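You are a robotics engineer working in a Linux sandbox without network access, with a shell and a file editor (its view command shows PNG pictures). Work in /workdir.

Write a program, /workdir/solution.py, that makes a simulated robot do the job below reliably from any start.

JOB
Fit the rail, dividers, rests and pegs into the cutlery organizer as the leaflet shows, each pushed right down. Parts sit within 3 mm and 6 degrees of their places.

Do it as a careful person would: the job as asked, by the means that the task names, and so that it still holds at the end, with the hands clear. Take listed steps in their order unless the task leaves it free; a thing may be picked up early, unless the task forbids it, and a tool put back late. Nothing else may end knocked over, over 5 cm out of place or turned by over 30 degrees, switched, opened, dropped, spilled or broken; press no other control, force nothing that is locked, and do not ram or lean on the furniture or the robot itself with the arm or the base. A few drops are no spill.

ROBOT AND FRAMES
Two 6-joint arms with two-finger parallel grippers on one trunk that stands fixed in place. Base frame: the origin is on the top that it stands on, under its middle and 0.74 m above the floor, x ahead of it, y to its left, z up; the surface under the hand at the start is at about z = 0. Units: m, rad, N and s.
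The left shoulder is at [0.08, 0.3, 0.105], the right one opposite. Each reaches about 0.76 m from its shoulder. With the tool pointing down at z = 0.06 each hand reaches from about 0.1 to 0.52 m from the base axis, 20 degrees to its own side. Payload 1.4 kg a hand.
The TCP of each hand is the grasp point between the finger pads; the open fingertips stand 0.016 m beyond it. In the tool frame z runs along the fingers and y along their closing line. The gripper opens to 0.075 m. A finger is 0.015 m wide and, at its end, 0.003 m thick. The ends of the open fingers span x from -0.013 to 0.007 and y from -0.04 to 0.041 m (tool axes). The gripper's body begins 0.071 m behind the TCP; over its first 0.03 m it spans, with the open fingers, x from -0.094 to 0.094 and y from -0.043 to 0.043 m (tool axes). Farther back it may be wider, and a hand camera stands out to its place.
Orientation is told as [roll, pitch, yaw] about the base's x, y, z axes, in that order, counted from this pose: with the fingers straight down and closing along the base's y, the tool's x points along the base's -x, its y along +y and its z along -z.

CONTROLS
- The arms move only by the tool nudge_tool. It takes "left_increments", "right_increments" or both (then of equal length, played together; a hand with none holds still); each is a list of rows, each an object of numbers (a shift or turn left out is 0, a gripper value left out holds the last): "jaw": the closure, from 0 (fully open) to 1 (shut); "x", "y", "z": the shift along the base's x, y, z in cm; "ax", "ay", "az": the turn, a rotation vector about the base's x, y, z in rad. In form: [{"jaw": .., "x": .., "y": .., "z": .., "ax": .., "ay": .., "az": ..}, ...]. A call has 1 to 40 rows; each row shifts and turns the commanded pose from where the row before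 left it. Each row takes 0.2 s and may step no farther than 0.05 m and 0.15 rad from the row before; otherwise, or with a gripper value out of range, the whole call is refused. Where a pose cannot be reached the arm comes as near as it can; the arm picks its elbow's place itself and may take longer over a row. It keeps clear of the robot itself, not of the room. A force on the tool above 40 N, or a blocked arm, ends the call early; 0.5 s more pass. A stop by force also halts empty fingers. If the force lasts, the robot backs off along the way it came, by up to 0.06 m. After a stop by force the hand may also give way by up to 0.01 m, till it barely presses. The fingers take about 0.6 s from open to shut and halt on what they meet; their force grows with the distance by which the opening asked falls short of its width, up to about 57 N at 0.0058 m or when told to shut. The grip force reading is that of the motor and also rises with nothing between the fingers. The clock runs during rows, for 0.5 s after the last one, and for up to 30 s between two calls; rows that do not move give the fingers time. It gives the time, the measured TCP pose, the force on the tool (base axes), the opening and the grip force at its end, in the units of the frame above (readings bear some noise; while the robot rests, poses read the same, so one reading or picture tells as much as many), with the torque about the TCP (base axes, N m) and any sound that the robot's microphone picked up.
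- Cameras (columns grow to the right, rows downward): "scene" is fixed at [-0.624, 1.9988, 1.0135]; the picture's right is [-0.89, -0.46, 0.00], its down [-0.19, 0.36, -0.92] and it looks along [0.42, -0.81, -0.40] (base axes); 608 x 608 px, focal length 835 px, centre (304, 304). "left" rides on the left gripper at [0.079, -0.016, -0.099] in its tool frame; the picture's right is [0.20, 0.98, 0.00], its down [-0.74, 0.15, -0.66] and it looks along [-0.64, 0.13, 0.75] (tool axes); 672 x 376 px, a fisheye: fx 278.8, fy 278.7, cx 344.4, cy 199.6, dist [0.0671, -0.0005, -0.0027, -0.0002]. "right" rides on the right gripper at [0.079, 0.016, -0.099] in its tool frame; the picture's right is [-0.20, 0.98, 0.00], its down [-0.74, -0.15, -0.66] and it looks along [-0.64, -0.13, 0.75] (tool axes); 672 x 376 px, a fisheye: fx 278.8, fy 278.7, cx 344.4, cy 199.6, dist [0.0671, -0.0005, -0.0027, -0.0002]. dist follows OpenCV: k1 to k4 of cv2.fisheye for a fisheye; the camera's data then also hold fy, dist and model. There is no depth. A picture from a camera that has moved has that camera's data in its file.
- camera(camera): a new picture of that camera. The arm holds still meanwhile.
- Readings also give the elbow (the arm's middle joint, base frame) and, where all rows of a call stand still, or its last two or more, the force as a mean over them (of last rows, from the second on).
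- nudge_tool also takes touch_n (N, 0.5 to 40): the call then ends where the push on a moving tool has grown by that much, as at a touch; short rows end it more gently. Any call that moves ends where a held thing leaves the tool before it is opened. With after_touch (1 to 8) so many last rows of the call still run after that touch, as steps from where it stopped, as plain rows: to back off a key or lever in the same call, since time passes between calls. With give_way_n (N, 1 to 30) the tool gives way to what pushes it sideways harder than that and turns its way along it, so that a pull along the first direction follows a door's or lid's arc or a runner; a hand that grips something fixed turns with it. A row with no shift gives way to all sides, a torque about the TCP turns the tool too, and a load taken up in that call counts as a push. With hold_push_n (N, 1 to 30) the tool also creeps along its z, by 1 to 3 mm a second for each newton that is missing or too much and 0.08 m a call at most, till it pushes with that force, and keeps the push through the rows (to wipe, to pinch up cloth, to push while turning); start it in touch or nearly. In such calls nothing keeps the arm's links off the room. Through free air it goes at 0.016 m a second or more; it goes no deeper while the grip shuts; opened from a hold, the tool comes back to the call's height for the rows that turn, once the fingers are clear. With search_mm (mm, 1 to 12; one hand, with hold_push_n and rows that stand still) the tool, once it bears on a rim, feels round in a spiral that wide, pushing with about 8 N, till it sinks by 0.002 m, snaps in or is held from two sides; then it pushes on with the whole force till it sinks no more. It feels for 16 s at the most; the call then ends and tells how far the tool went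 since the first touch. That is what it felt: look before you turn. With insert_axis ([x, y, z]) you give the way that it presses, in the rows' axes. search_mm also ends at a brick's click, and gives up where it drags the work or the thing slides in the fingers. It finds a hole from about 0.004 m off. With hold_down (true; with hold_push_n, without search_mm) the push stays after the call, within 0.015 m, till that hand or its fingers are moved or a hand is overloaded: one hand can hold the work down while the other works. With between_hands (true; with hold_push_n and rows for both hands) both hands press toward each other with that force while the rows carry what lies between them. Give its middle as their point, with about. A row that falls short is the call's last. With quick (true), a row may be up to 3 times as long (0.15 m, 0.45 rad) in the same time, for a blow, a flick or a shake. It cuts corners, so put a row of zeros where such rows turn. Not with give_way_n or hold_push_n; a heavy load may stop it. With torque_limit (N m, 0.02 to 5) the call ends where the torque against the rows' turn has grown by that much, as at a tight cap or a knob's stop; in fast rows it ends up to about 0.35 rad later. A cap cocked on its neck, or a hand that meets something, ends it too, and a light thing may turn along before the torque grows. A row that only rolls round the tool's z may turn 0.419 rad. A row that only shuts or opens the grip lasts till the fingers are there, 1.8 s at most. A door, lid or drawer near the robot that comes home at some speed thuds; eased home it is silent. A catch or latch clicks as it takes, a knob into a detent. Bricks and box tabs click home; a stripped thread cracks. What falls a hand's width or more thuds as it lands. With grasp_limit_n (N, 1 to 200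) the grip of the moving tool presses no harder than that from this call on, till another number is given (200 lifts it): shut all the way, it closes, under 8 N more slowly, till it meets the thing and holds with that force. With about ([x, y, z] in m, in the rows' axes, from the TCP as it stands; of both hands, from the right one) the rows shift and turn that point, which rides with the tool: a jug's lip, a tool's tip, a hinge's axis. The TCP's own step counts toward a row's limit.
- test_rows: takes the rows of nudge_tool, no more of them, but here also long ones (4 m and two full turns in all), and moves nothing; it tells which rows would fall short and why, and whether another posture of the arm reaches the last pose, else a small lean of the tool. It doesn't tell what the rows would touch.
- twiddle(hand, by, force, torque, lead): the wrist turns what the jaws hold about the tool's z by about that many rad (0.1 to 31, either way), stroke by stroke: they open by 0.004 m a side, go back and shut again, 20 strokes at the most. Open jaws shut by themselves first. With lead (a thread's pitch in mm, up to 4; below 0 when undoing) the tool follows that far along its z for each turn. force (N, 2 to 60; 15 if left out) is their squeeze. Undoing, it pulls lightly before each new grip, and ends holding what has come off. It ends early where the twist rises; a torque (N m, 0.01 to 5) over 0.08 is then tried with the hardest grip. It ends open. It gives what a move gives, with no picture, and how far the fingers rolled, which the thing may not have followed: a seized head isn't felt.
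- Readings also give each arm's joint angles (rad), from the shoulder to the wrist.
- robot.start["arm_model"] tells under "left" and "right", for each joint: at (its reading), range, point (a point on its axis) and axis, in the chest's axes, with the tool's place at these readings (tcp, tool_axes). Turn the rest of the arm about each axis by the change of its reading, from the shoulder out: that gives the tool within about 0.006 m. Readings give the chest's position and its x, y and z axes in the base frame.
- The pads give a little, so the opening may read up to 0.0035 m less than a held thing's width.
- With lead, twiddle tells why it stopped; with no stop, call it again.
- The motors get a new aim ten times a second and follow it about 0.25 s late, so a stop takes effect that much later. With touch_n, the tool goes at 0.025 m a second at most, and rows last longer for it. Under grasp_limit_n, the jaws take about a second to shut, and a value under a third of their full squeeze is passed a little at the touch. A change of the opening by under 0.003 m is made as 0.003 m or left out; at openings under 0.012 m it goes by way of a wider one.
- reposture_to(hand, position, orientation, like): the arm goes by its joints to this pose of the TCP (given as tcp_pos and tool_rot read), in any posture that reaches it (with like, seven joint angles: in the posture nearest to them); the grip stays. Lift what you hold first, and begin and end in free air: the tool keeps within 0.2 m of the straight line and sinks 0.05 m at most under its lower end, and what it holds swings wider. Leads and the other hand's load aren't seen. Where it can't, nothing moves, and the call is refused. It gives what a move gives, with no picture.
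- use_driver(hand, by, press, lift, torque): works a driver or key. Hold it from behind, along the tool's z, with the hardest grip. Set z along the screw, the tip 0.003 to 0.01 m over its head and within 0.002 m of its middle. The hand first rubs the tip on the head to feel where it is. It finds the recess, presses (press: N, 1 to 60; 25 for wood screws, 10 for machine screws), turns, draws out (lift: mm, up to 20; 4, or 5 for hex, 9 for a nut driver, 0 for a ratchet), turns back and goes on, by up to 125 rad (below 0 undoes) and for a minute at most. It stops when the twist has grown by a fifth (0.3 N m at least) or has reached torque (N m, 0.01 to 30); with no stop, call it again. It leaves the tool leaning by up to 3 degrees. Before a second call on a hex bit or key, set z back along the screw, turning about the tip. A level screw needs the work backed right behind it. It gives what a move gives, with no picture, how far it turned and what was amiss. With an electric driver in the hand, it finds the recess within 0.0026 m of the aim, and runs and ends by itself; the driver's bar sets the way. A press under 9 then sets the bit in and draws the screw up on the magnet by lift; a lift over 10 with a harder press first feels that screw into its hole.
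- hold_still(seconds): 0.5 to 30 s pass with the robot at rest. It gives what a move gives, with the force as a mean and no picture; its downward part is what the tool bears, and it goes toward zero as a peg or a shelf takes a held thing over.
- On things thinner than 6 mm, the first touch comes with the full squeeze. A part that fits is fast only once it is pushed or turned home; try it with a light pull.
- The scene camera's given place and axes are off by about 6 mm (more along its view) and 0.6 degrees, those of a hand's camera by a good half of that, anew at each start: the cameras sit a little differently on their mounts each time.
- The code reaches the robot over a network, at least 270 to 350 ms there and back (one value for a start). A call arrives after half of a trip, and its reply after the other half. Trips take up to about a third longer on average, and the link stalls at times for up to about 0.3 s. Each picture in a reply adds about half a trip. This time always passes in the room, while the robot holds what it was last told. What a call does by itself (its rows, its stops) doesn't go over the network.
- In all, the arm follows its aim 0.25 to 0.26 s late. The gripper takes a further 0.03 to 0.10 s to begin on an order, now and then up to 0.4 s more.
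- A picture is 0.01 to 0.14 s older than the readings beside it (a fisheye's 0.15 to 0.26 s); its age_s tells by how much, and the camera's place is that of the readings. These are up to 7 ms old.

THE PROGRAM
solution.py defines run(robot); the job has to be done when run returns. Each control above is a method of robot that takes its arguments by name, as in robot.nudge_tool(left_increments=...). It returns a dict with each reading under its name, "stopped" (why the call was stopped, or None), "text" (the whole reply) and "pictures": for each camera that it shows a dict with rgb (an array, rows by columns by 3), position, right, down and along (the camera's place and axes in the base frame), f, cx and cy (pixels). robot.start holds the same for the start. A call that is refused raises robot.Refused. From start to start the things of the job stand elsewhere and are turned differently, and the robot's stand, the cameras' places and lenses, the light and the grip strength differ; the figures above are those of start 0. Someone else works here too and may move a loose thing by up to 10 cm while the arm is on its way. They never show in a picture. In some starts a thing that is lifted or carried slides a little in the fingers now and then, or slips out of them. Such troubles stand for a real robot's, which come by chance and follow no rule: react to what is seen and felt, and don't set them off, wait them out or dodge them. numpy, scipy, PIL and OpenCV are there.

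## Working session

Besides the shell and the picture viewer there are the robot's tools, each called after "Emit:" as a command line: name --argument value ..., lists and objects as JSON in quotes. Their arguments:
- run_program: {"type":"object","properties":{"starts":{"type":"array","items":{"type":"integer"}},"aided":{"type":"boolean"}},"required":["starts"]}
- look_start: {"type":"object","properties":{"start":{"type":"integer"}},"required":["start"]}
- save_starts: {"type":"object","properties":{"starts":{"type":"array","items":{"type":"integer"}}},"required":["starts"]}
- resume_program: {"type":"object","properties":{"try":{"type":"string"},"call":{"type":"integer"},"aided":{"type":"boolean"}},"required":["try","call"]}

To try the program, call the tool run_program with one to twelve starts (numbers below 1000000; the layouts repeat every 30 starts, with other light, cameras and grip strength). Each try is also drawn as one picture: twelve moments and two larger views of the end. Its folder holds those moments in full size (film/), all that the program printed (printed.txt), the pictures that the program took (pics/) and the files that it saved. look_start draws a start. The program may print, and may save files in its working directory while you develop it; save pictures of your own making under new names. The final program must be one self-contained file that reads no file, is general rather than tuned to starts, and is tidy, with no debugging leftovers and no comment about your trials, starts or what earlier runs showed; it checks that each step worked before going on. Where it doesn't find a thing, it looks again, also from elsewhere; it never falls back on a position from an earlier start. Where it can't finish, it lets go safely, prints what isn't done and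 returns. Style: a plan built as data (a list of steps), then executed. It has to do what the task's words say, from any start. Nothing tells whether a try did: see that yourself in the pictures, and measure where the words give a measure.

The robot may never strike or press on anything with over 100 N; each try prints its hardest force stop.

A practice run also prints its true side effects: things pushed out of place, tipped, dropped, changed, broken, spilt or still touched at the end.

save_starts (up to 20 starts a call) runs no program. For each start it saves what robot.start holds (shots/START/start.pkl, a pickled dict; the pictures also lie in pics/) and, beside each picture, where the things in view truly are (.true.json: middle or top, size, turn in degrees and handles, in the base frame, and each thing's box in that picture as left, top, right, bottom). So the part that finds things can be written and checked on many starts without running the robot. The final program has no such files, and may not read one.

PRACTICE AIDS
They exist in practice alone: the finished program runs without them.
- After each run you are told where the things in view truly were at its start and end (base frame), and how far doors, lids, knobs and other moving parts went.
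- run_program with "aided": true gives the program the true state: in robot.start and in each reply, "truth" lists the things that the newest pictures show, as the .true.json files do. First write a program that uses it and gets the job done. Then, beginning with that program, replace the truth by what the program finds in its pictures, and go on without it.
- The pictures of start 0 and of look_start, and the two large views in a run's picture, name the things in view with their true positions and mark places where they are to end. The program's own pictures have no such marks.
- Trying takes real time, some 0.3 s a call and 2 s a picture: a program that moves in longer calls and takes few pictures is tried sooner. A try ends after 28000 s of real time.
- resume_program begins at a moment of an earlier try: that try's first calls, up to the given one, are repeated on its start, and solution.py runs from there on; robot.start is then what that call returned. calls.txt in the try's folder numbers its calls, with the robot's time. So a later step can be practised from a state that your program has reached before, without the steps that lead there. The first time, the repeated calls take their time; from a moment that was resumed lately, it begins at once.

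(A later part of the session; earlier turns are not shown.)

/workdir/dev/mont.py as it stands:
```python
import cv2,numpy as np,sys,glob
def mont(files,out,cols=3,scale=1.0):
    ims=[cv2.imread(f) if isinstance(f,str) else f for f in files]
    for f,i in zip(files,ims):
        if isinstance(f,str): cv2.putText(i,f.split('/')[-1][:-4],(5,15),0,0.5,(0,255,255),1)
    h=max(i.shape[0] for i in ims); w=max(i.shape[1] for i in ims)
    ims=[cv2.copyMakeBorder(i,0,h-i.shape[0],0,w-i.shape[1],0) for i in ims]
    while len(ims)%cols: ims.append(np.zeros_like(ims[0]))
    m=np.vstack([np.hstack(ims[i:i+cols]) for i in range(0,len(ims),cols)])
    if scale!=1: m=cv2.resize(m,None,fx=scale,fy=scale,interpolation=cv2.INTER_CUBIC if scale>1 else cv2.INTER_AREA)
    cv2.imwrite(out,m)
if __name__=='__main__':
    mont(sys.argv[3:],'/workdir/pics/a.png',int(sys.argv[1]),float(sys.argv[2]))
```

View /workdir/pics/a.png

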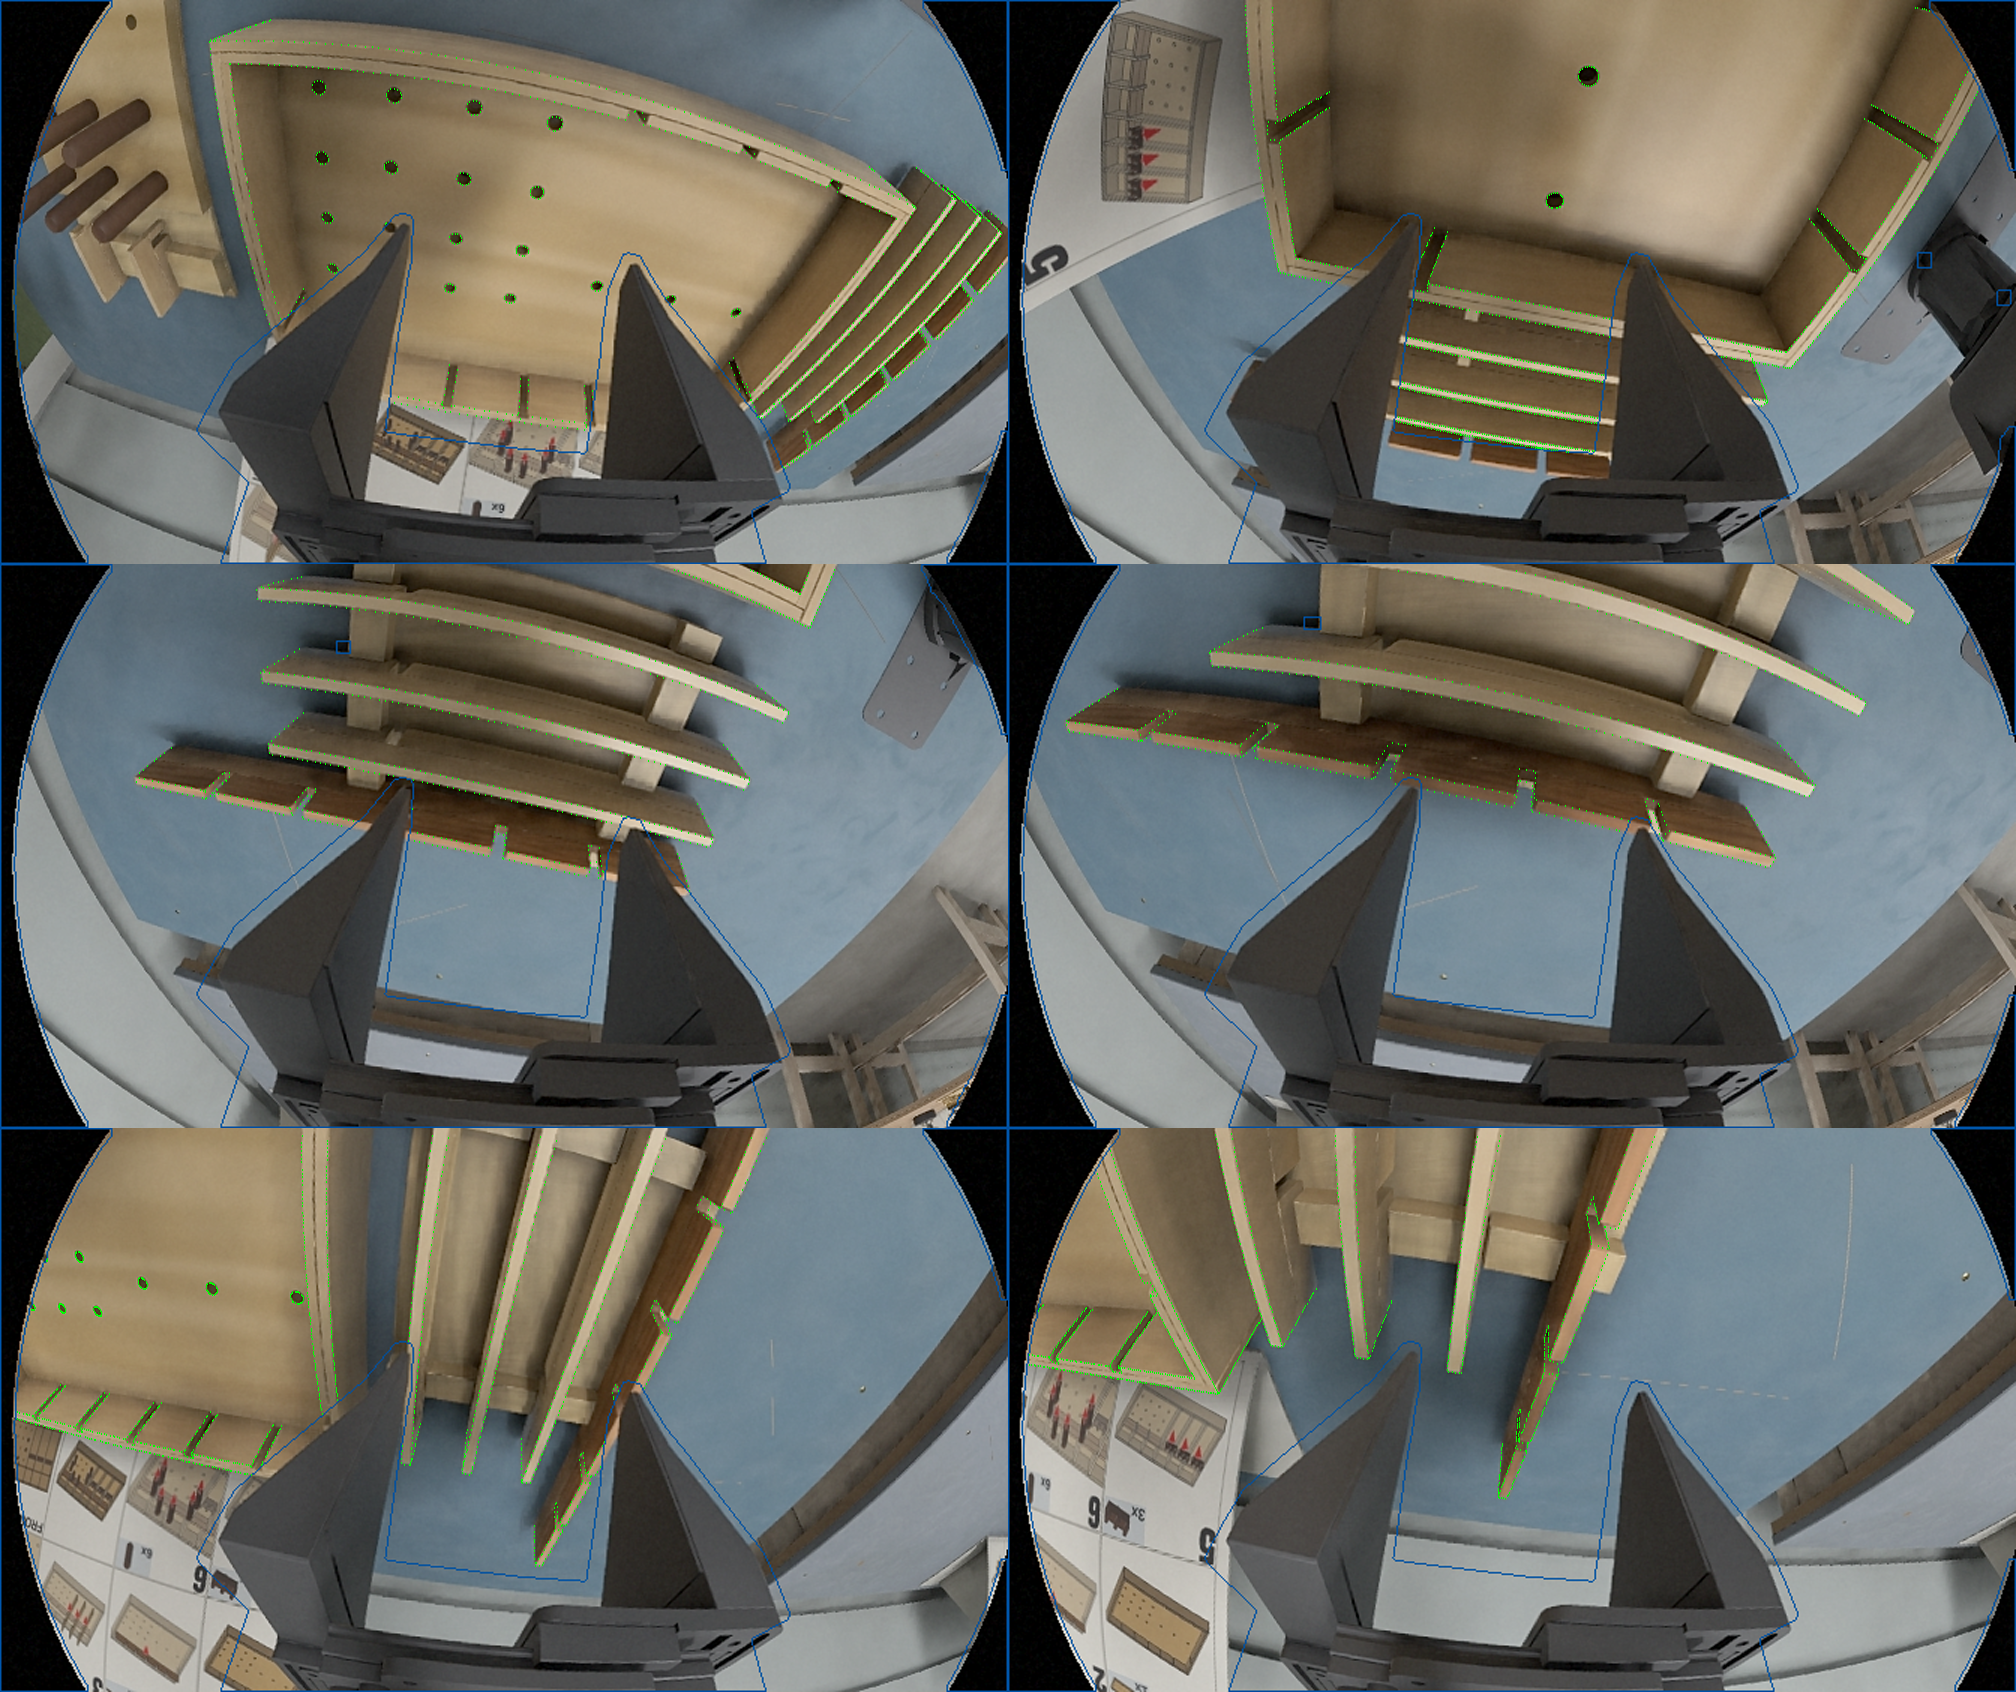

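```bash
cd /workdir; ls; ls src dev runs; wc -l src/* dev/*; cat src/a_head.py src/b_shapes.py
```

```text
dev
pics
runs
shots
solution.py
src
start0
dev:
cal1.pkl
cal1.py
edge.py
ex_base.py
fing1.py
fing2.py
geo1.py
geo2.py
geo3.py
kin0.py
lib.py
mont.py
poses1.pkl
poses2.pkl
poses3.pkl
t1.py
t2.py
view.py

runs:
003_start2
004_start0
005_start26
005_start9

src:
a_head.py
b_shapes.py
c_vision.py
   97 src/a_head.py
  116 src/b_shapes.py
  213 src/c_vision.py
    2 dev/cal1.pkl
   35 dev/cal1.py
   48 dev/edge.py
   79 dev/ex_base.py
    9 dev/fing1.py
   19 dev/fing2.py
   58 dev/geo1.py
   45 dev/geo2.py
   32 dev/geo3.py
   40 dev/kin0.py
   21 dev/lib.py
   13 dev/mont.py
   12 dev/poses1.pkl
    6 dev/poses2.pkl
    1 dev/poses3.pkl
   16 dev/t1.py
   17 dev/t2.py
   39 dev/view.py
  918 total
"""Assemble the cutlery organizer: rail, dividers, rests and pegs, in the leaflet's order.

The arm's readings are some millimetres and degrees off, so every part is placed by
sight: the hand camera fits solid models of the things to their edges, and those fits
also calibrate the arms as the work goes on. Lengths are in metres, angles in radians.
"""
import itertools
import math

import cv2
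import numpy as np

MM = 1e-3
DEG = math.pi / 180
HANDS = ("left", "right")
UP = np.array([0.0, 0.0, 1.0])


# ---------------------------------------------------------------- poses

def rotation(vector):
    return cv2.Rodrigues(np.asarray(vector, float))[0]


def rotvec(matrix):
    axis = np.array([matrix[2, 1] - matrix[1, 2], matrix[0, 2] - matrix[2, 0], matrix[1, 0] - matrix[0, 1]]) / 2
    sine, cosine = np.linalg.norm(axis), (np.trace(matrix[:3, :3]) - 1) / 2
    if cosine < -0.99:
        return cv2.Rodrigues(np.array(matrix[:3, :3]))[0].ravel()
    return axis if sine < 1e-9 else axis * math.atan2(sine, cosine) / sine


def pose(position=(0, 0, 0), turn=(0, 0, 0)):
    result = np.eye(4)
    result[:3, :3] = rotation(turn) if np.ndim(turn) == 1 else turn
    result[:3, 3] = position
    return result


def shift(x=0.0, y=0.0, z=0.0):
    return pose((x, y, z))


def turn(x=0.0, y=0.0, z=0.0):
    return pose(turn=(x, y, z))


def flat(x, y, yaw, z=0.0):
    return pose((x, y, z), (0, 0, yaw))


def yaw_of(frame):
    return math.atan2(frame[1, 0], frame[0, 0])


def inverse(frame):
    return pose(-frame[:3, 3] @ frame[:3, :3], frame[:3, :3].T)


def carry(frame, points):
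    return np.asarray(points) @ frame[:3, :3].T + frame[:3, 3]


def twist(frame):
    """A small pose as six numbers: rotation vector, then shift."""
    return np.concatenate([rotvec(frame), frame[:3, 3]])


def untwist(numbers):
    return pose(numbers[3:], numbers[:3])


def adjoint(frame):
    matrix, (x, y, z) = frame[:3, :3], frame[:3, 3]
    result = np.zeros((6, 6))
    result[:3, :3] = result[3:, 3:] = matrix
    result[3:, :3] = np.array([[0, -z, y], [z, 0, -x], [-y, x, 0]]) @ matrix
    return result


def spread(frame, turns, shifts):
    """Covariance of a twist whose parts along the axes of `frame` have these deviations."""
    root = adjoint(frame) * np.concatenate([np.broadcast_to(turns, 3), np.broadcast_to(shifts, 3)])
    return root @ root.T


def unit(vectors):
    return vectors / np.maximum(np.linalg.norm(vectors, axis=-1, keepdims=True), 1e-12)


def norm(vector):
    return float(np.linalg.norm(vector))


def wrap(angle):
    return (angle + math.pi) % (2 * math.pi) - math.pi


# ---------------------------------------------------------------- shapes

class Shape:
    """A solid of boxes, upright rods and drilled holes, given in mm in its own frame.

    A box is (x0, x1, y0, y1, z0, z1), a rod (x, y, radius, z0, z1), a hole (x, y, radius, z).
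    `tone` names the picture channel in which the solid stands out.
    """

    def __init__(self, boxes=(), rods=(), holes=(), tone="wood"):
        self.boxes = np.array(boxes, float).reshape(-1, 3, 2) * MM
        self.rods = np.array(rods, float).reshape(-1, 5) * MM
        self.holes = np.array(holes, float).reshape(-1, 4) * MM
        self.tone = tone
        staves = [[(x - r * a, x + r * a), (y - r * b, y + r * b), (z0, z1)]
                  for x, y, r, z0, z1 in self.rods for a, b in ((0.92, 0.38), (0.7, 0.7), (0.38, 0.92))]
        self.solids = np.concatenate([self.boxes, np.reshape(staves, (-1, 3, 2))])
        self.low, self.high = self.solids[:, :, 0].min(0), self.solids[:, :, 1].max(0)
        self.edges = self._box_edges()

    def contains(self, points):
        inside = (points[:, None] > self.solids[:, :, 0]) & (points[:, None] < self.solids[:, :, 1])
        return inside.all(2).any(1)

    def _box_edges(self):
        """Points on the outer edges: place, direction, the two faces' normals and the spacing."""
        axes, found = np.eye(3), [np.zeros((0, 13))]
        for box, along, ends in itertools.product(self.boxes, range(3), itertools.product((0, 1), repeat=2)):
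            length = box[along, 1] - box[along, 0]
            count = max(1, round(length / (1.5 * MM)))
            across = [k for k in range(3) if k != along]
            points = np.zeros((count, 3))
            points[:, along] = box[along, 0] + (np.arange(count) + 0.5) * length / count
            points[:, across] = box[across, ends]
            first, second = (axes[k] * (2 * end - 1) for k, end in zip(across, ends))
            for way in (first + second, first - second, second - first):
                points = points[~self.contains(points + 0.2 * MM * way)]
            tail = np.concatenate([axes[along], first, second, [length / count]])
            found.append(np.hstack([points, np.tile(tail, (len(points), 1))]))
        return np.vstack(found)

    def outline(self, eye, up):
        """Edge points that face `eye`: place, step along the edge, and the way to its brighter side."""
        edges = [self.edges]
        angles = np.arange(32) * math.pi / 16
        ring = np.stack([np.cos(angles), np.sin(angles), 0 * angles], 1)
        tangent = np.cross(UP, ring)
        for x, y, radius, z0, z1 in self.rods:
            for z, end in ((z0, -1), (z1, 1)):
                edges.append(np.hstack([(x, y, z) + radius * ring, tangent, ring,
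                                        np.tile([0, 0, end, radius * math.pi / 16], (32, 1))]))
        places, ways, first, second, steps = np.split(np.vstack(edges), [3, 6, 9, 12], axis=1)
        sight = unit(eye - places)
        facing = np.stack([(sight * first).sum(1), (sight * second).sum(1)], 1)
        faces_up = np.stack([first @ up, second @ up], 1) > 0.7
        seen = facing > 0.03
        lit = seen & faces_up if self.tone == "wood" else seen & ~seen[:, ::-1]
        bright = -(lit[:, :1] * second + lit[:, 1:] * first)
        keep = seen.any(1) & ((places @ up > self.lowest(up) + 1 * MM) | (self.tone != "wood"))
        parts = [(places[keep], (ways * steps)[keep], bright[keep])]
        for x, y, radius, z0, z1 in self.rods:
            offset = eye[:2] - (x, y)
            if norm(offset) > 1.5 * radius:
                heights = np.arange(z0 + MM, z1, 1.5 * MM)
                for side in (-1, 1):
                    angle = math.atan2(offset[1], offset[0]) + side * math.acos(radius / norm(offset))
                    out = np.tile([math.cos(angle), math.sin(angle), 0], (len(heights), 1))
                    parts.append(((x, y, 0) + radius * out + heights[:, None] * UP, 0 * out + 1.5 * MM * UP, -out))
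        for x, y, radius, z in self.holes:
            parts.append(((x, y, z) + radius * ring, tangent * radius * math.pi / 6, ring))
        return [np.vstack(column) for column in zip(*parts)]

    def lowest(self, up):
        return np.minimum(self.low * up, self.high * up).sum()

    def hides(self, points, eye):
        """Which of the points this solid hides from the eye."""
        sight = eye - points
        sight = 1 / np.where(abs(sight) < 1e-9, 1e-9, sight)
        enter, leave = np.zeros((len(points), len(self.solids))), 1.0
        for k in range(3):
            a = (self.solids[:, k, 0] + 0.25 * MM - points[:, k, None]) * sight[:, k, None]
            b = (self.solids[:, k, 1] - 0.25 * MM - points[:, k, None]) * sight[:, k, None]
            enter, leave = np.maximum(enter, np.minimum(a, b)), np.minimum(leave, np.maximum(a, b))
        return (enter < leave).any(1)


def between(start, end, gaps, width=7.2):
    """The stretches that remain of start..end when gaps are cut at these places."""
    marks = [start] + [gap + side * width / 2 for gap in gaps for side in (-1, 1)] + [end]
    return list(zip(marks[::2], marks[1::2]))


def plate(length, notches, open_upward):
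    """A plate along x, 6 mm thick and 44 mm high, with its origin in the middle of its lower edge."""
    whole, cut = ((0, 22), (22, 44)) if open_upward else ((22, 44), (0, 22))
    return Shape([(-length / 2, length / 2, -3, 3, *whole)]
                 + [(*piece, -3, 3, *cut) for piece in between(-length / 2, length / 2, notches)])


# The tray's frame is that of the leaflet's view from above: x to the right, y toward the rail.
FLOOR, RIM, RAIL_Y = 15.3, 59.0, 62.0
SLOTS = (-121.7, -63.7, -5.7, 56.2, 118.1)
GRID = {(row, column): (22.75 + 44 * column, 35.6 - 44 * row) for row in range(4) for column in range(4)}
REST_HOLES = ((-152.4, 10.0), (-92.7, 10.0), (-34.7, 10.0))
TRAY = Shape(
    [(-191, 191, -131, 131, 0, FLOOR), (-191, 191, 125, 131, 0, RIM), (-191, 191, -131, -125, 0, RIM),
     (-191, -185.3, -131, 131, 0, RIM), (185.3, 191, -131, 131, 0, RIM)]
    + [(*piece, 120.1, 125, 0, RIM) for piece in between(-185.3, 185.3, SLOTS)]
    + [(*piece, -125, -120.1, 0, RIM) for piece in between(-185.3, 185.3, SLOTS[:3])]
    + [(*wall, *piece, 0, RIM) for wall in ((-185.3, -180.4), (180.4, 185.3))
       for piece in between(-125, 125, [RAIL_Y])],
    holes=[(x, y, 4.1, FLOOR) for x, y in (*GRID.values(), *REST_HOLES)])
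RAIL = plate(368, SLOTS, True)
LONG_DIVIDER = plate(248, [RAIL_Y], False)
```

```bash
cd /workdir; cat src/c_vision.py; cat dev/lib.py dev/ex_base.py
```

```text
# ---------------------------------------------------------------- pictures

FINGER_TIP = np.array([(7, 0, 16), (7, 2.5, 16), (-8, 0, 16), (-8, 2.5, 16), (7, 0, -6), (7, 6.5, -6),
                       (-29, 0, -6), (-29, 3, -6)]) * MM
FINGER_ROOT = np.array([(7, 0, -6), (7, 6.5, -6), (-29, 0, -6), (-29, 3, -6), (7, 24, -50), (7, 0, -50),
                        (7, 25, -66), (7, 0, -66), (-80, 0, -62), (-80, 10, -62)]) * MM
PALM = np.array([(x, y, z) for x in (7, -90) for y in (-48, 48) for z in (-60, -100)]) * MM


class Picture:
    """One camera picture, with the channels and the edge search that the fits need."""

    def __init__(self, data):
        self.rgb = np.asarray(data["rgb"]).astype(np.float32)
        self.size = np.array(self.rgb.shape[1::-1])
        self.focal = np.array([data["f"], data.get("fy", data["f"])])
        self.centre = np.array([data["cx"], data["cy"]])
        self.dist = data.get("dist")
        self.given = pose(data["position"], np.stack([data["right"], data["down"], data["along"]], 1))
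        self.blind = cv2.dilate((cv2.blur(self.rgb.max(2), (5, 5)) < 6).astype(np.uint8), np.ones((9, 9), np.uint8))
        self._channels, self._slopes = {}, {}

    def _bend(self, angle):
        if self.dist is None:
            return np.tan(np.minimum(angle, 1.4))
        square, k = np.minimum(angle, 1.6) ** 2, self.dist
        return angle * (1 + square * (k[0] + square * (k[1] + square * (k[2] + square * k[3]))))

    def project(self, points):
        radius = np.maximum(np.hypot(points[..., 0], points[..., 1]), 1e-12)
        scale = self._bend(np.arctan2(radius, points[..., 2])) / radius
        return points[..., :2] * scale[..., None] * self.focal + self.centre

    def rays(self, pixels):
        offset = (np.asarray(pixels) - self.centre) / self.focal
        radius = np.maximum(np.linalg.norm(offset, axis=-1), 1e-12)
        table = np.linspace(0, 1.4, 700)
        angle = np.interp(radius, self._bend(table), table)
        return np.concatenate([offset * (np.sin(angle) / radius)[..., None], np.cos(angle)[..., None]], -1)

    def cover_gripper(self, mount, opening):
        """Mark the pixels that the hand itself fills; `mount` is the camera's pose in the tool frame."""
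        pieces = [(piece + (0, opening / 2, 0)) * (1, side, 1) for piece in (FINGER_TIP, FINGER_ROOT) for side in (-1, 1)]
        mask = np.zeros_like(self.blind)
        for piece in pieces + [PALM]:
            for a, b, c in itertools.combinations(carry(inverse(mount), piece), 3):
                sides = np.linspace([a, b, c], [b, c, a], 5, axis=1).reshape(-1, 3)
                cv2.fillPoly(mask, [np.rint(self.project(sides)).astype(np.int32)], 1)
        self.blind |= cv2.dilate(mask, cv2.getStructuringElement(cv2.MORPH_ELLIPSE, (9, 9)))

    def open_at(self, pixels):
        inside = ((pixels > 3) & (pixels < self.size - 4)).all(-1)
        column, row = np.where(inside[..., None], pixels, 0).round().astype(int).T
        return inside & (self.blind[row, column] == 0).T

    def channel(self, tone):
        """Log-scale picture in which light wood, walnut or the fingers are bright."""
        if tone not in self._channels:
            red, green, blue = cv2.split(self.rgb)
            if tone == "wood":
                values = np.log(np.maximum(red - 0.3 * blue, 0) + 15)
            elif tone == "walnut":
                values = 1.5 * np.log((red + 8) * (blue + 8) / (green + 8) ** 2)
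            else:
                values = -np.log(self.rgb.max(2) + 15)
            self._channels[tone] = values.astype(np.float32)
        return self._channels[tone]

    def slopes(self, tone, blur):
        """Direction of the channel's slope at each pixel, with a length near 1 at clear edges."""
        if (tone, blur) not in self._slopes:
            known = 1 - self.blind.astype(np.float32)
            smooth = cv2.GaussianBlur(self.channel(tone) * known, (0, 0), blur) / (cv2.GaussianBlur(known, (0, 0), blur) + 1e-4)
            slope = np.dstack(np.gradient(smooth)[::-1]) * (2.5 * blur) * known[..., None]
            self._slopes[tone, blur] = (slope / np.sqrt((slope ** 2).sum(2, keepdims=True) + 0.12 ** 2)).astype(np.float32)
        return self._slopes[tone, blur]

    def find_edges(self, pixels, normals, signed, tone, reach):
        """For each point, the offset along its normal to the likeliest edge, and how clear that is (0 to 1)."""
        step = 0.25 if reach < 3 else 0.5
        offsets = np.arange(-reach - 1.5, reach + 1.6, step, dtype=np.float32)
        line = pixels[:, None].astype(np.float32) + offsets[:, None] * normals[:, None].astype(np.float32)
        along = (normals[:, None, ::-1] * (1, -1)).astype(np.float32)
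        colour = sum(cv2.remap(self.rgb, line + k * along, None, cv2.INTER_CUBIC) for k in (-1.2, 0, 1.2)) / 3
        level = cv2.remap(self.channel(tone), line, None, cv2.INTER_LINEAR)
        span = round(1.5 / step)
        change = np.linalg.norm(colour[:, span:] - colour[:, :-span], axis=2)
        contrast = change / (np.linalg.norm(colour[:, span:] + colour[:, :-span], axis=2) / 2 + 40)
        wrong_way = signed[:, None] & (level[:, span:] - level[:, :-span] < -0.02)
        offsets = (offsets[span:] + offsets[:-span])[1:-1] / 2
        before, peak, after = change[:, :-2], change[:, 1:-1], change[:, 2:]
        clear = np.clip((contrast[:, 1:-1] - 0.025) / 0.06, 0, 1) * (peak >= before) * (peak > after)
        clear *= np.where(wrong_way[:, 1:-1], 0.15, 1) * np.sqrt(peak / (peak.max(1, keepdims=True) + 1e-6))
        best = np.arange(len(pixels)), (clear * np.exp(-0.5 * (offsets / (0.7 * reach)) ** 2)).argmax(1)
        vertex = 0.5 * (before - after)[best] / np.minimum((before - 2 * peak + after)[best], -1e-6)
        return offsets[best[1]] + step * np.clip(vertex, -1, 1), clear[best]


class Fit:
    """A shape's pose in the camera's frame, how well the picture bears it out, and how sharp it is."""

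    def __init__(self, frame, support=0.0, count=0, information=None, cost=0.0):
        self.frame, self.support, self.count, self.information, self.cost = frame, support, count, information, cost

    @property
    def merit(self):
        return self.support * self.count / (self.count + 15) - 0.004 * self.cost


class Contour:
    """The visible edge points of a shape at one pose, spaced evenly in the picture."""

    def __init__(self, picture, shape, frame, up, screens, limit):
        self.picture = picture
        eye = inverse(frame)[:3, 3]
        places, steps, bright = shape.outline(eye, up @ frame[:3, :3])
        points = carry(frame, places)
        pixels = picture.project(points)
        lengths = np.linalg.norm(picture.project(points + steps @ frame[:3, :3].T) - pixels, axis=1)
        lengths *= picture.open_at(pixels) & (points[:, 2] > 0.02)
        keep = self._thin(lengths, max(1.5, lengths.sum() / (2.5 * limit)))
        keep = keep[~shape.hides(places[keep], eye)]
        for screen, where in screens:
            back = inverse(where)
            keep = keep[~screen.hides(carry(back, points[keep]), back[:3, 3])]
        keep = keep[self._thin(np.ones(len(keep)), max(1, len(keep) / limit))]
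        self.places, self.steps, self.bright = places[keep], steps[keep], bright[keep]
        self.signed = self.bright.any(1)

    @staticmethod
    def _thin(lengths, spacing):
        return np.flatnonzero(np.diff(np.floor(np.cumsum(lengths) / spacing), prepend=0))

    def at(self, frame):
        """Pixels, their normals toward the bright side, and the pixels' change with a twist of the pose."""
        points = carry(frame, self.places)
        pixels = self.picture.project(points)
        by_shift = np.stack([(self.picture.project(points + 1e-5 * way) - pixels) / 1e-5 for way in np.eye(3)], 2)
        in_picture = by_shift @ frame[:3, :3]
        normals = unit(np.einsum("nij,nj->ni", in_picture, self.steps))[:, ::-1] * (1, -1)
        normals[np.einsum("ni,nij,nj->n", normals, in_picture, self.bright) < 0] *= -1
        return pixels, normals, np.concatenate([np.cross(points[:, None], by_shift), by_shift], 2)


def fit_shape(picture, shape, guess, doubt, up, screens=(), draws=4000, starts=5):
    """Fit the shape near `guess` (covariance `doubt`); all poses and `up` are in the camera's frame."""
    contour = Contour(picture, shape, guess, up, screens, 260)
    if len(contour.places) < 12:
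        return Fit(guess)
    doubt = doubt + 1e-12 * np.eye(6)
    fits = [refine(picture, shape, start, guess, doubt, up, screens, (5, 3, 2), 300)
            for start in rough_poses(picture, shape.tone, contour, guess, doubt, draws, starts)]
    best = max(fits, key=lambda fit: fit.merit)
    return refine(picture, shape, best.frame, guess, doubt, up, screens, (2, 1.5, 1.2), 900)


def rough_poses(picture, tone, contour, guess, doubt, draws, starts):
    """Try many poses on the blurred picture and give the best few that differ."""
    pixels, normals, motion = contour.at(guess)
    root = np.linalg.cholesky(doubt)
    motion = (motion @ root).reshape(-1, 6).astype(np.float32)
    gauge = motion.T @ motion / len(pixels)
    random = np.random.default_rng(1)

    def scores(trials, blur):
        moved = (trials.astype(np.float32) @ motion.T).reshape(len(trials), -1, 2) + pixels.astype(np.float32)
        slope = cv2.remap(picture.slopes(tone, blur), moved, None, cv2.INTER_NEAREST)
        across = slope[..., 0] * normals[:, 0].astype(np.float32) + slope[..., 1] * normals[:, 1].astype(np.float32)
        return (across * np.where(contour.signed, abs(across), 0.5 * across)).mean(1) - 0.003 * (trials ** 2).sum(1)

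    def distinct(trials, values, count, apart):
        chosen = []
        while len(chosen) < count and np.isfinite(values.max()):
            chosen.append(trials[values.argmax()])
            gaps = trials - chosen[-1]
            values = np.where(((gaps @ gauge) * gaps).sum(1) > apart ** 2, values, -np.inf)
        return np.array(chosen)

    if np.trace(gauge) < 2 ** 2:
        return [guess]
    trials = 1.2 * random.standard_normal((draws, 6))
    trials[0] = 0
    leaders = distinct(trials, scores(trials, 3.5 if np.trace(gauge) > 8 ** 2 else 2), 4 * starts, 4)
    for blur, width in ((3.5, 2.5), (2, 1.5), (2, 1), (1.2, 0.7)):
        near = np.linalg.cholesky(np.linalg.inv(gauge / width ** 2 + 2 * np.eye(6)))
        trials = leaders[:, None] + random.standard_normal((len(leaders), 60, 6)) @ near.T
        trials[:, 0] = leaders
        values = scores(trials.reshape(-1, 6), blur).reshape(len(leaders), -1)
        leaders = trials[np.arange(len(leaders)), values.argmax(1)]
    return [untwist(root @ trial) @ guess for trial in distinct(leaders, values.max(1), starts, 2.5)]


def refine(picture, shape, frame, guess, doubt, up, screens, reaches, limit):
    """Pull the pose onto the nearest edges, by robust least squares."""
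    contour = Contour(picture, shape, frame, up, screens, limit)
    if len(contour.places) < 12:
        return Fit(frame)
    prior = np.linalg.inv(doubt)
    for reach in reaches:
        pixels, normals, motion = contour.at(frame)
        offsets, clear = picture.find_edges(pixels, normals, contour.signed, shape.tone, reach)
        rows, away, step = np.einsum("ni,nij->nj", normals, motion), twist(frame @ inverse(guess)), np.zeros(6)
        trust = min(1, 100 / len(pixels)) / (0.25 * reach) ** 2
        for _ in range(5):
            weights = trust * clear / (1 + ((offsets - rows @ step) / (0.3 * reach)) ** 2) ** 2
            information = rows.T @ (rows * weights[:, None])
            step = np.linalg.solve(information + prior, rows.T @ (weights * offsets) - prior @ away)
        frame = untwist(step) @ frame
    support = np.average(np.minimum(2 * clear, 1) * np.exp(-0.5 * ((offsets - rows @ step) / 0.6) ** 2),
                         weights=np.where(contour.signed, 1, 0.6))
    return Fit(frame, support, len(pixels), information, (away + step) @ prior @ (away + step))

import sys,glob,pickle,json,time,os
import numpy as np,cv2
np.set_printoptions(precision=3,suppress=True,linewidth=170)
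for _f in sorted(glob.glob('/workdir/src/*.py')): exec(compile(open(_f).read(),_f,'exec'))
sys.path.insert(0,'/workdir/dev')
from mont import mont
def loadpic(f):
    j=json.load(open(f[:-4]+'.json')); j['rgb']=cv2.imread(f)[...,::-1]; return Picture(j)
def overlay(pic,items,k=1.5,gamma=0.75,crop=None,label=None):
    im=(255*(pic.rgb[...,::-1]/255.)**gamma).astype(np.uint8); im=np.ascontiguousarray(im)
    cs,_=cv2.findContours(pic.blind,cv2.RETR_LIST,cv2.CHAIN_APPROX_NONE); cv2.drawContours(im,cs,-1,(160,80,0),1)
    im=cv2.resize(im,None,fx=k,fy=k,interpolation=cv2.INTER_CUBIC)
    for it in items:
        shape,frame,col=it[:3]; up=it[3] if len(it)>3 else frame[:3,2]; scr=it[4] if len(it)>4 else ()
        c=Contour(pic,shape,frame,up,scr,700)
        for (u,v),sg in zip((pic.project(carry(frame,c.places))+0.5)*k-0.5,c.signed):
            cv2.circle(im,(int(round(u)),int(round(v))),1 if k>=2 else 0,col,-1)
            if k<2: im[int(round(v)):int(round(v))+2,int(round(u))]=col
    if crop: x0,y0,x1,y1=[int(v*k) for v in crop]; im=im[y0:y1,x0:x1].copy()
    if label: cv2.putText(im,label,(5,15),0,0.5,(0,255,255),1)
    return im
import numpy as np, pickle, time, os, math
from scipy.spatial.transform import Rotation as Rot
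R0=np.diag([-1.,1.,-1.])
def rot_of(rpy): return Rot.from_euler('xyz',rpy).as_matrix()@R0
def rx(a): c,s=math.cos(a),math.sin(a); return np.array([[1,0,0],[0,c,-s],[0,s,c]])
def ry(a): c,s=math.cos(a),math.sin(a); return np.array([[c,0,s],[0,1,0],[-s,0,c]])
def rz(a): c,s=math.cos(a),math.sin(a); return np.array([[c,-s,0],[s,c,0],[0,0,1]])
UP=0.264; FORE=math.hypot(0.245,0.06); FA=math.atan2(0.06,0.245); W=0.074; TOOL=np.array([0.044,0,0.1663])
# neutral joint coordinates: a1 yaw (ccw), a2, a3, a4 pitch (about +y), a5 about x, a6 about z
def fk(h,a):
    b=np.array([0.06,0.3 if h=='left' else -0.3,0.105])
    R=rz(a[0]); p=b+R@[0.02,0,0]
    R=R@ry(a[1]); p=p+R@[0,0,UP]
    R=R@ry(a[2]); p=p+R@[0.245,0,0.06]
    R=R@ry(a[3]); p=p+R@[0,0,-W]
    R=R@rx(a[4])@rz(a[5])@R0
    return p+R@TOOL,R
def toa(h,q):
    s=-1 if h=='left' else 1
    return np.array([s*q[0],q[1],q[3]-np.pi/2,q[4]-np.pi/2,-s*(q[5]-np.pi/2),-s*q[6]])
def lim(h):
    lo=np.array([-2.58309,-1.53589,0,0.03491,-1.53589,0.03491,-2.05949]);hi=np.array([3.01942,2.05949,0,3.05433,1.53589,3.10669,2.05949])
    a,b=toa(h,lo),toa(h,hi); return np.minimum(a,b),np.maximum(a,b)
def ik(h,p,R):
    b=np.array([0.06,0.3 if h=='left' else -0.3,0.105])
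    w=p-R@TOOL-b
    a1=math.atan2(w[1],w[0])
    M=rz(-a1)@R@R0
    a5=math.asin(max(-1,min(1,-M[1,2]))); pit=math.atan2(M[0,2],M[2,2]); a6=math.atan2(M[1,0],M[1,1])
    r=math.hypot(w[0],w[1])-0.02+W*math.sin(pit); z=w[2]+W*math.cos(pit)
    d=math.hypot(r,z); c=(d*d-UP*UP-FORE*FORE)/(2*UP*FORE)
    if abs(c)>1: return None
    e=math.acos(c)
    a2=math.atan2(r,z)-math.atan2(FORE*math.sin(e),UP+FORE*math.cos(e))
    a3=e-np.pi/2+FA
    return np.array([a1,a2,a3,pit-a2-a3,a5,a6])
def margin(h,p,R):
    a=ik(h,np.array(p,float),R)
    if a is None: return -9
    lo,hi=lim(h); return min((a-lo).min(),(hi-a).min())
LOG=[]
class Ex:
    def __init__(s,robot):
        s.r=robot; s.last=robot.start
        s.cmd={h:(np.array(s.last[h+'_tcp_pos']),rot_of(s.last[h+'_tool_rot'])) for h in('left','right')}
        LOG.append(('start',robot.start,dict(s.cmd)))
    def log(s,tag,rep):
        LOG.append((tag,rep,{h:(p.copy(),R.copy()) for h,(p,R) in s.cmd.items()}))
    def go(s,h,p,rpy,jaw=None,step=0.04,joint=True,quiet=False,**kw):
        p0,Ra=s.cmd[h]; p=np.array(p,float); Rb=rot_of(rpy) if np.ndim(rpy)==1 else rpy
        if margin(h,p,Rb)<0.01: print('UNREACHABLE',h,p,rpy,ik(h,p,Rb)); return None
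        a0,a1=ik(h,p0,Ra),ik(h,p,Rb)
        rv=Rot.from_matrix(Rb@Ra.T).as_rotvec(); d=p-p0
        n=int(max(1,np.ceil(np.linalg.norm(d)/step),np.ceil(np.linalg.norm(rv)/0.14)))
        while True:
            if joint: P=[fk(h,a0+(a1-a0)*i/n) for i in range(n+1)]
            else: P=[(p0+d*i/n,Rot.from_rotvec(rv*i/n).as_matrix()@Ra) for i in range(n+1)]
            D=[(b[0]-a[0],Rot.from_matrix(b[1]@a[1].T).as_rotvec()) for a,b in zip(P,P[1:])]
            if all(np.linalg.norm(a)<=step*1.01 and np.linalg.norm(b)<0.145 for a,b in D): break
            n+=1
        rows=[dict(x=a[0]*100,y=a[1]*100,z=a[2]*100,ax=b[0],ay=b[1],az=b[2]) for a,b in D]
        if jaw is not None: rows[0]['jaw']=jaw
        t=time.time()
        rep=s.r.nudge_tool(**{h+'_increments':rows},**kw)
        s.cmd[h]=(p,Rb); s.last=rep
        if rep['stopped'] or 'out of reach' in rep['text']:
            print(rep['stopped'],[l for l in rep['text'].split('\n') if 'reach' in l])
            s.cmd[h]=(np.array(rep[h+'_tcp_pos']),rot_of(rep[h+'_tool_rot']))
        s.log('go',rep)
        if not quiet: print('go',h,p.round(4),'->',rep[h+'_tcp_pos'],rep[h+'_tool_rot'],rep[h+'_ft_force'],rep['time'],'%.2f'%(time.time()-t))
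        return rep
    def jaw(s,h,j,**kw):
        rep=s.r.nudge_tool(**{h+'_increments':[dict(jaw=j)]},**kw); s.last=rep; s.log('go',rep)
        print('jaw',j,rep[h+'_gripper_width'],rep[h+'_grasp_force'],rep['time']); return rep
    def pic(s,h):
        rep=s.r.camera(camera=h); s.log('pic',rep)
        return rep
    def save(s):
        pickle.dump(LOG,open('log.pkl','wb'))
```

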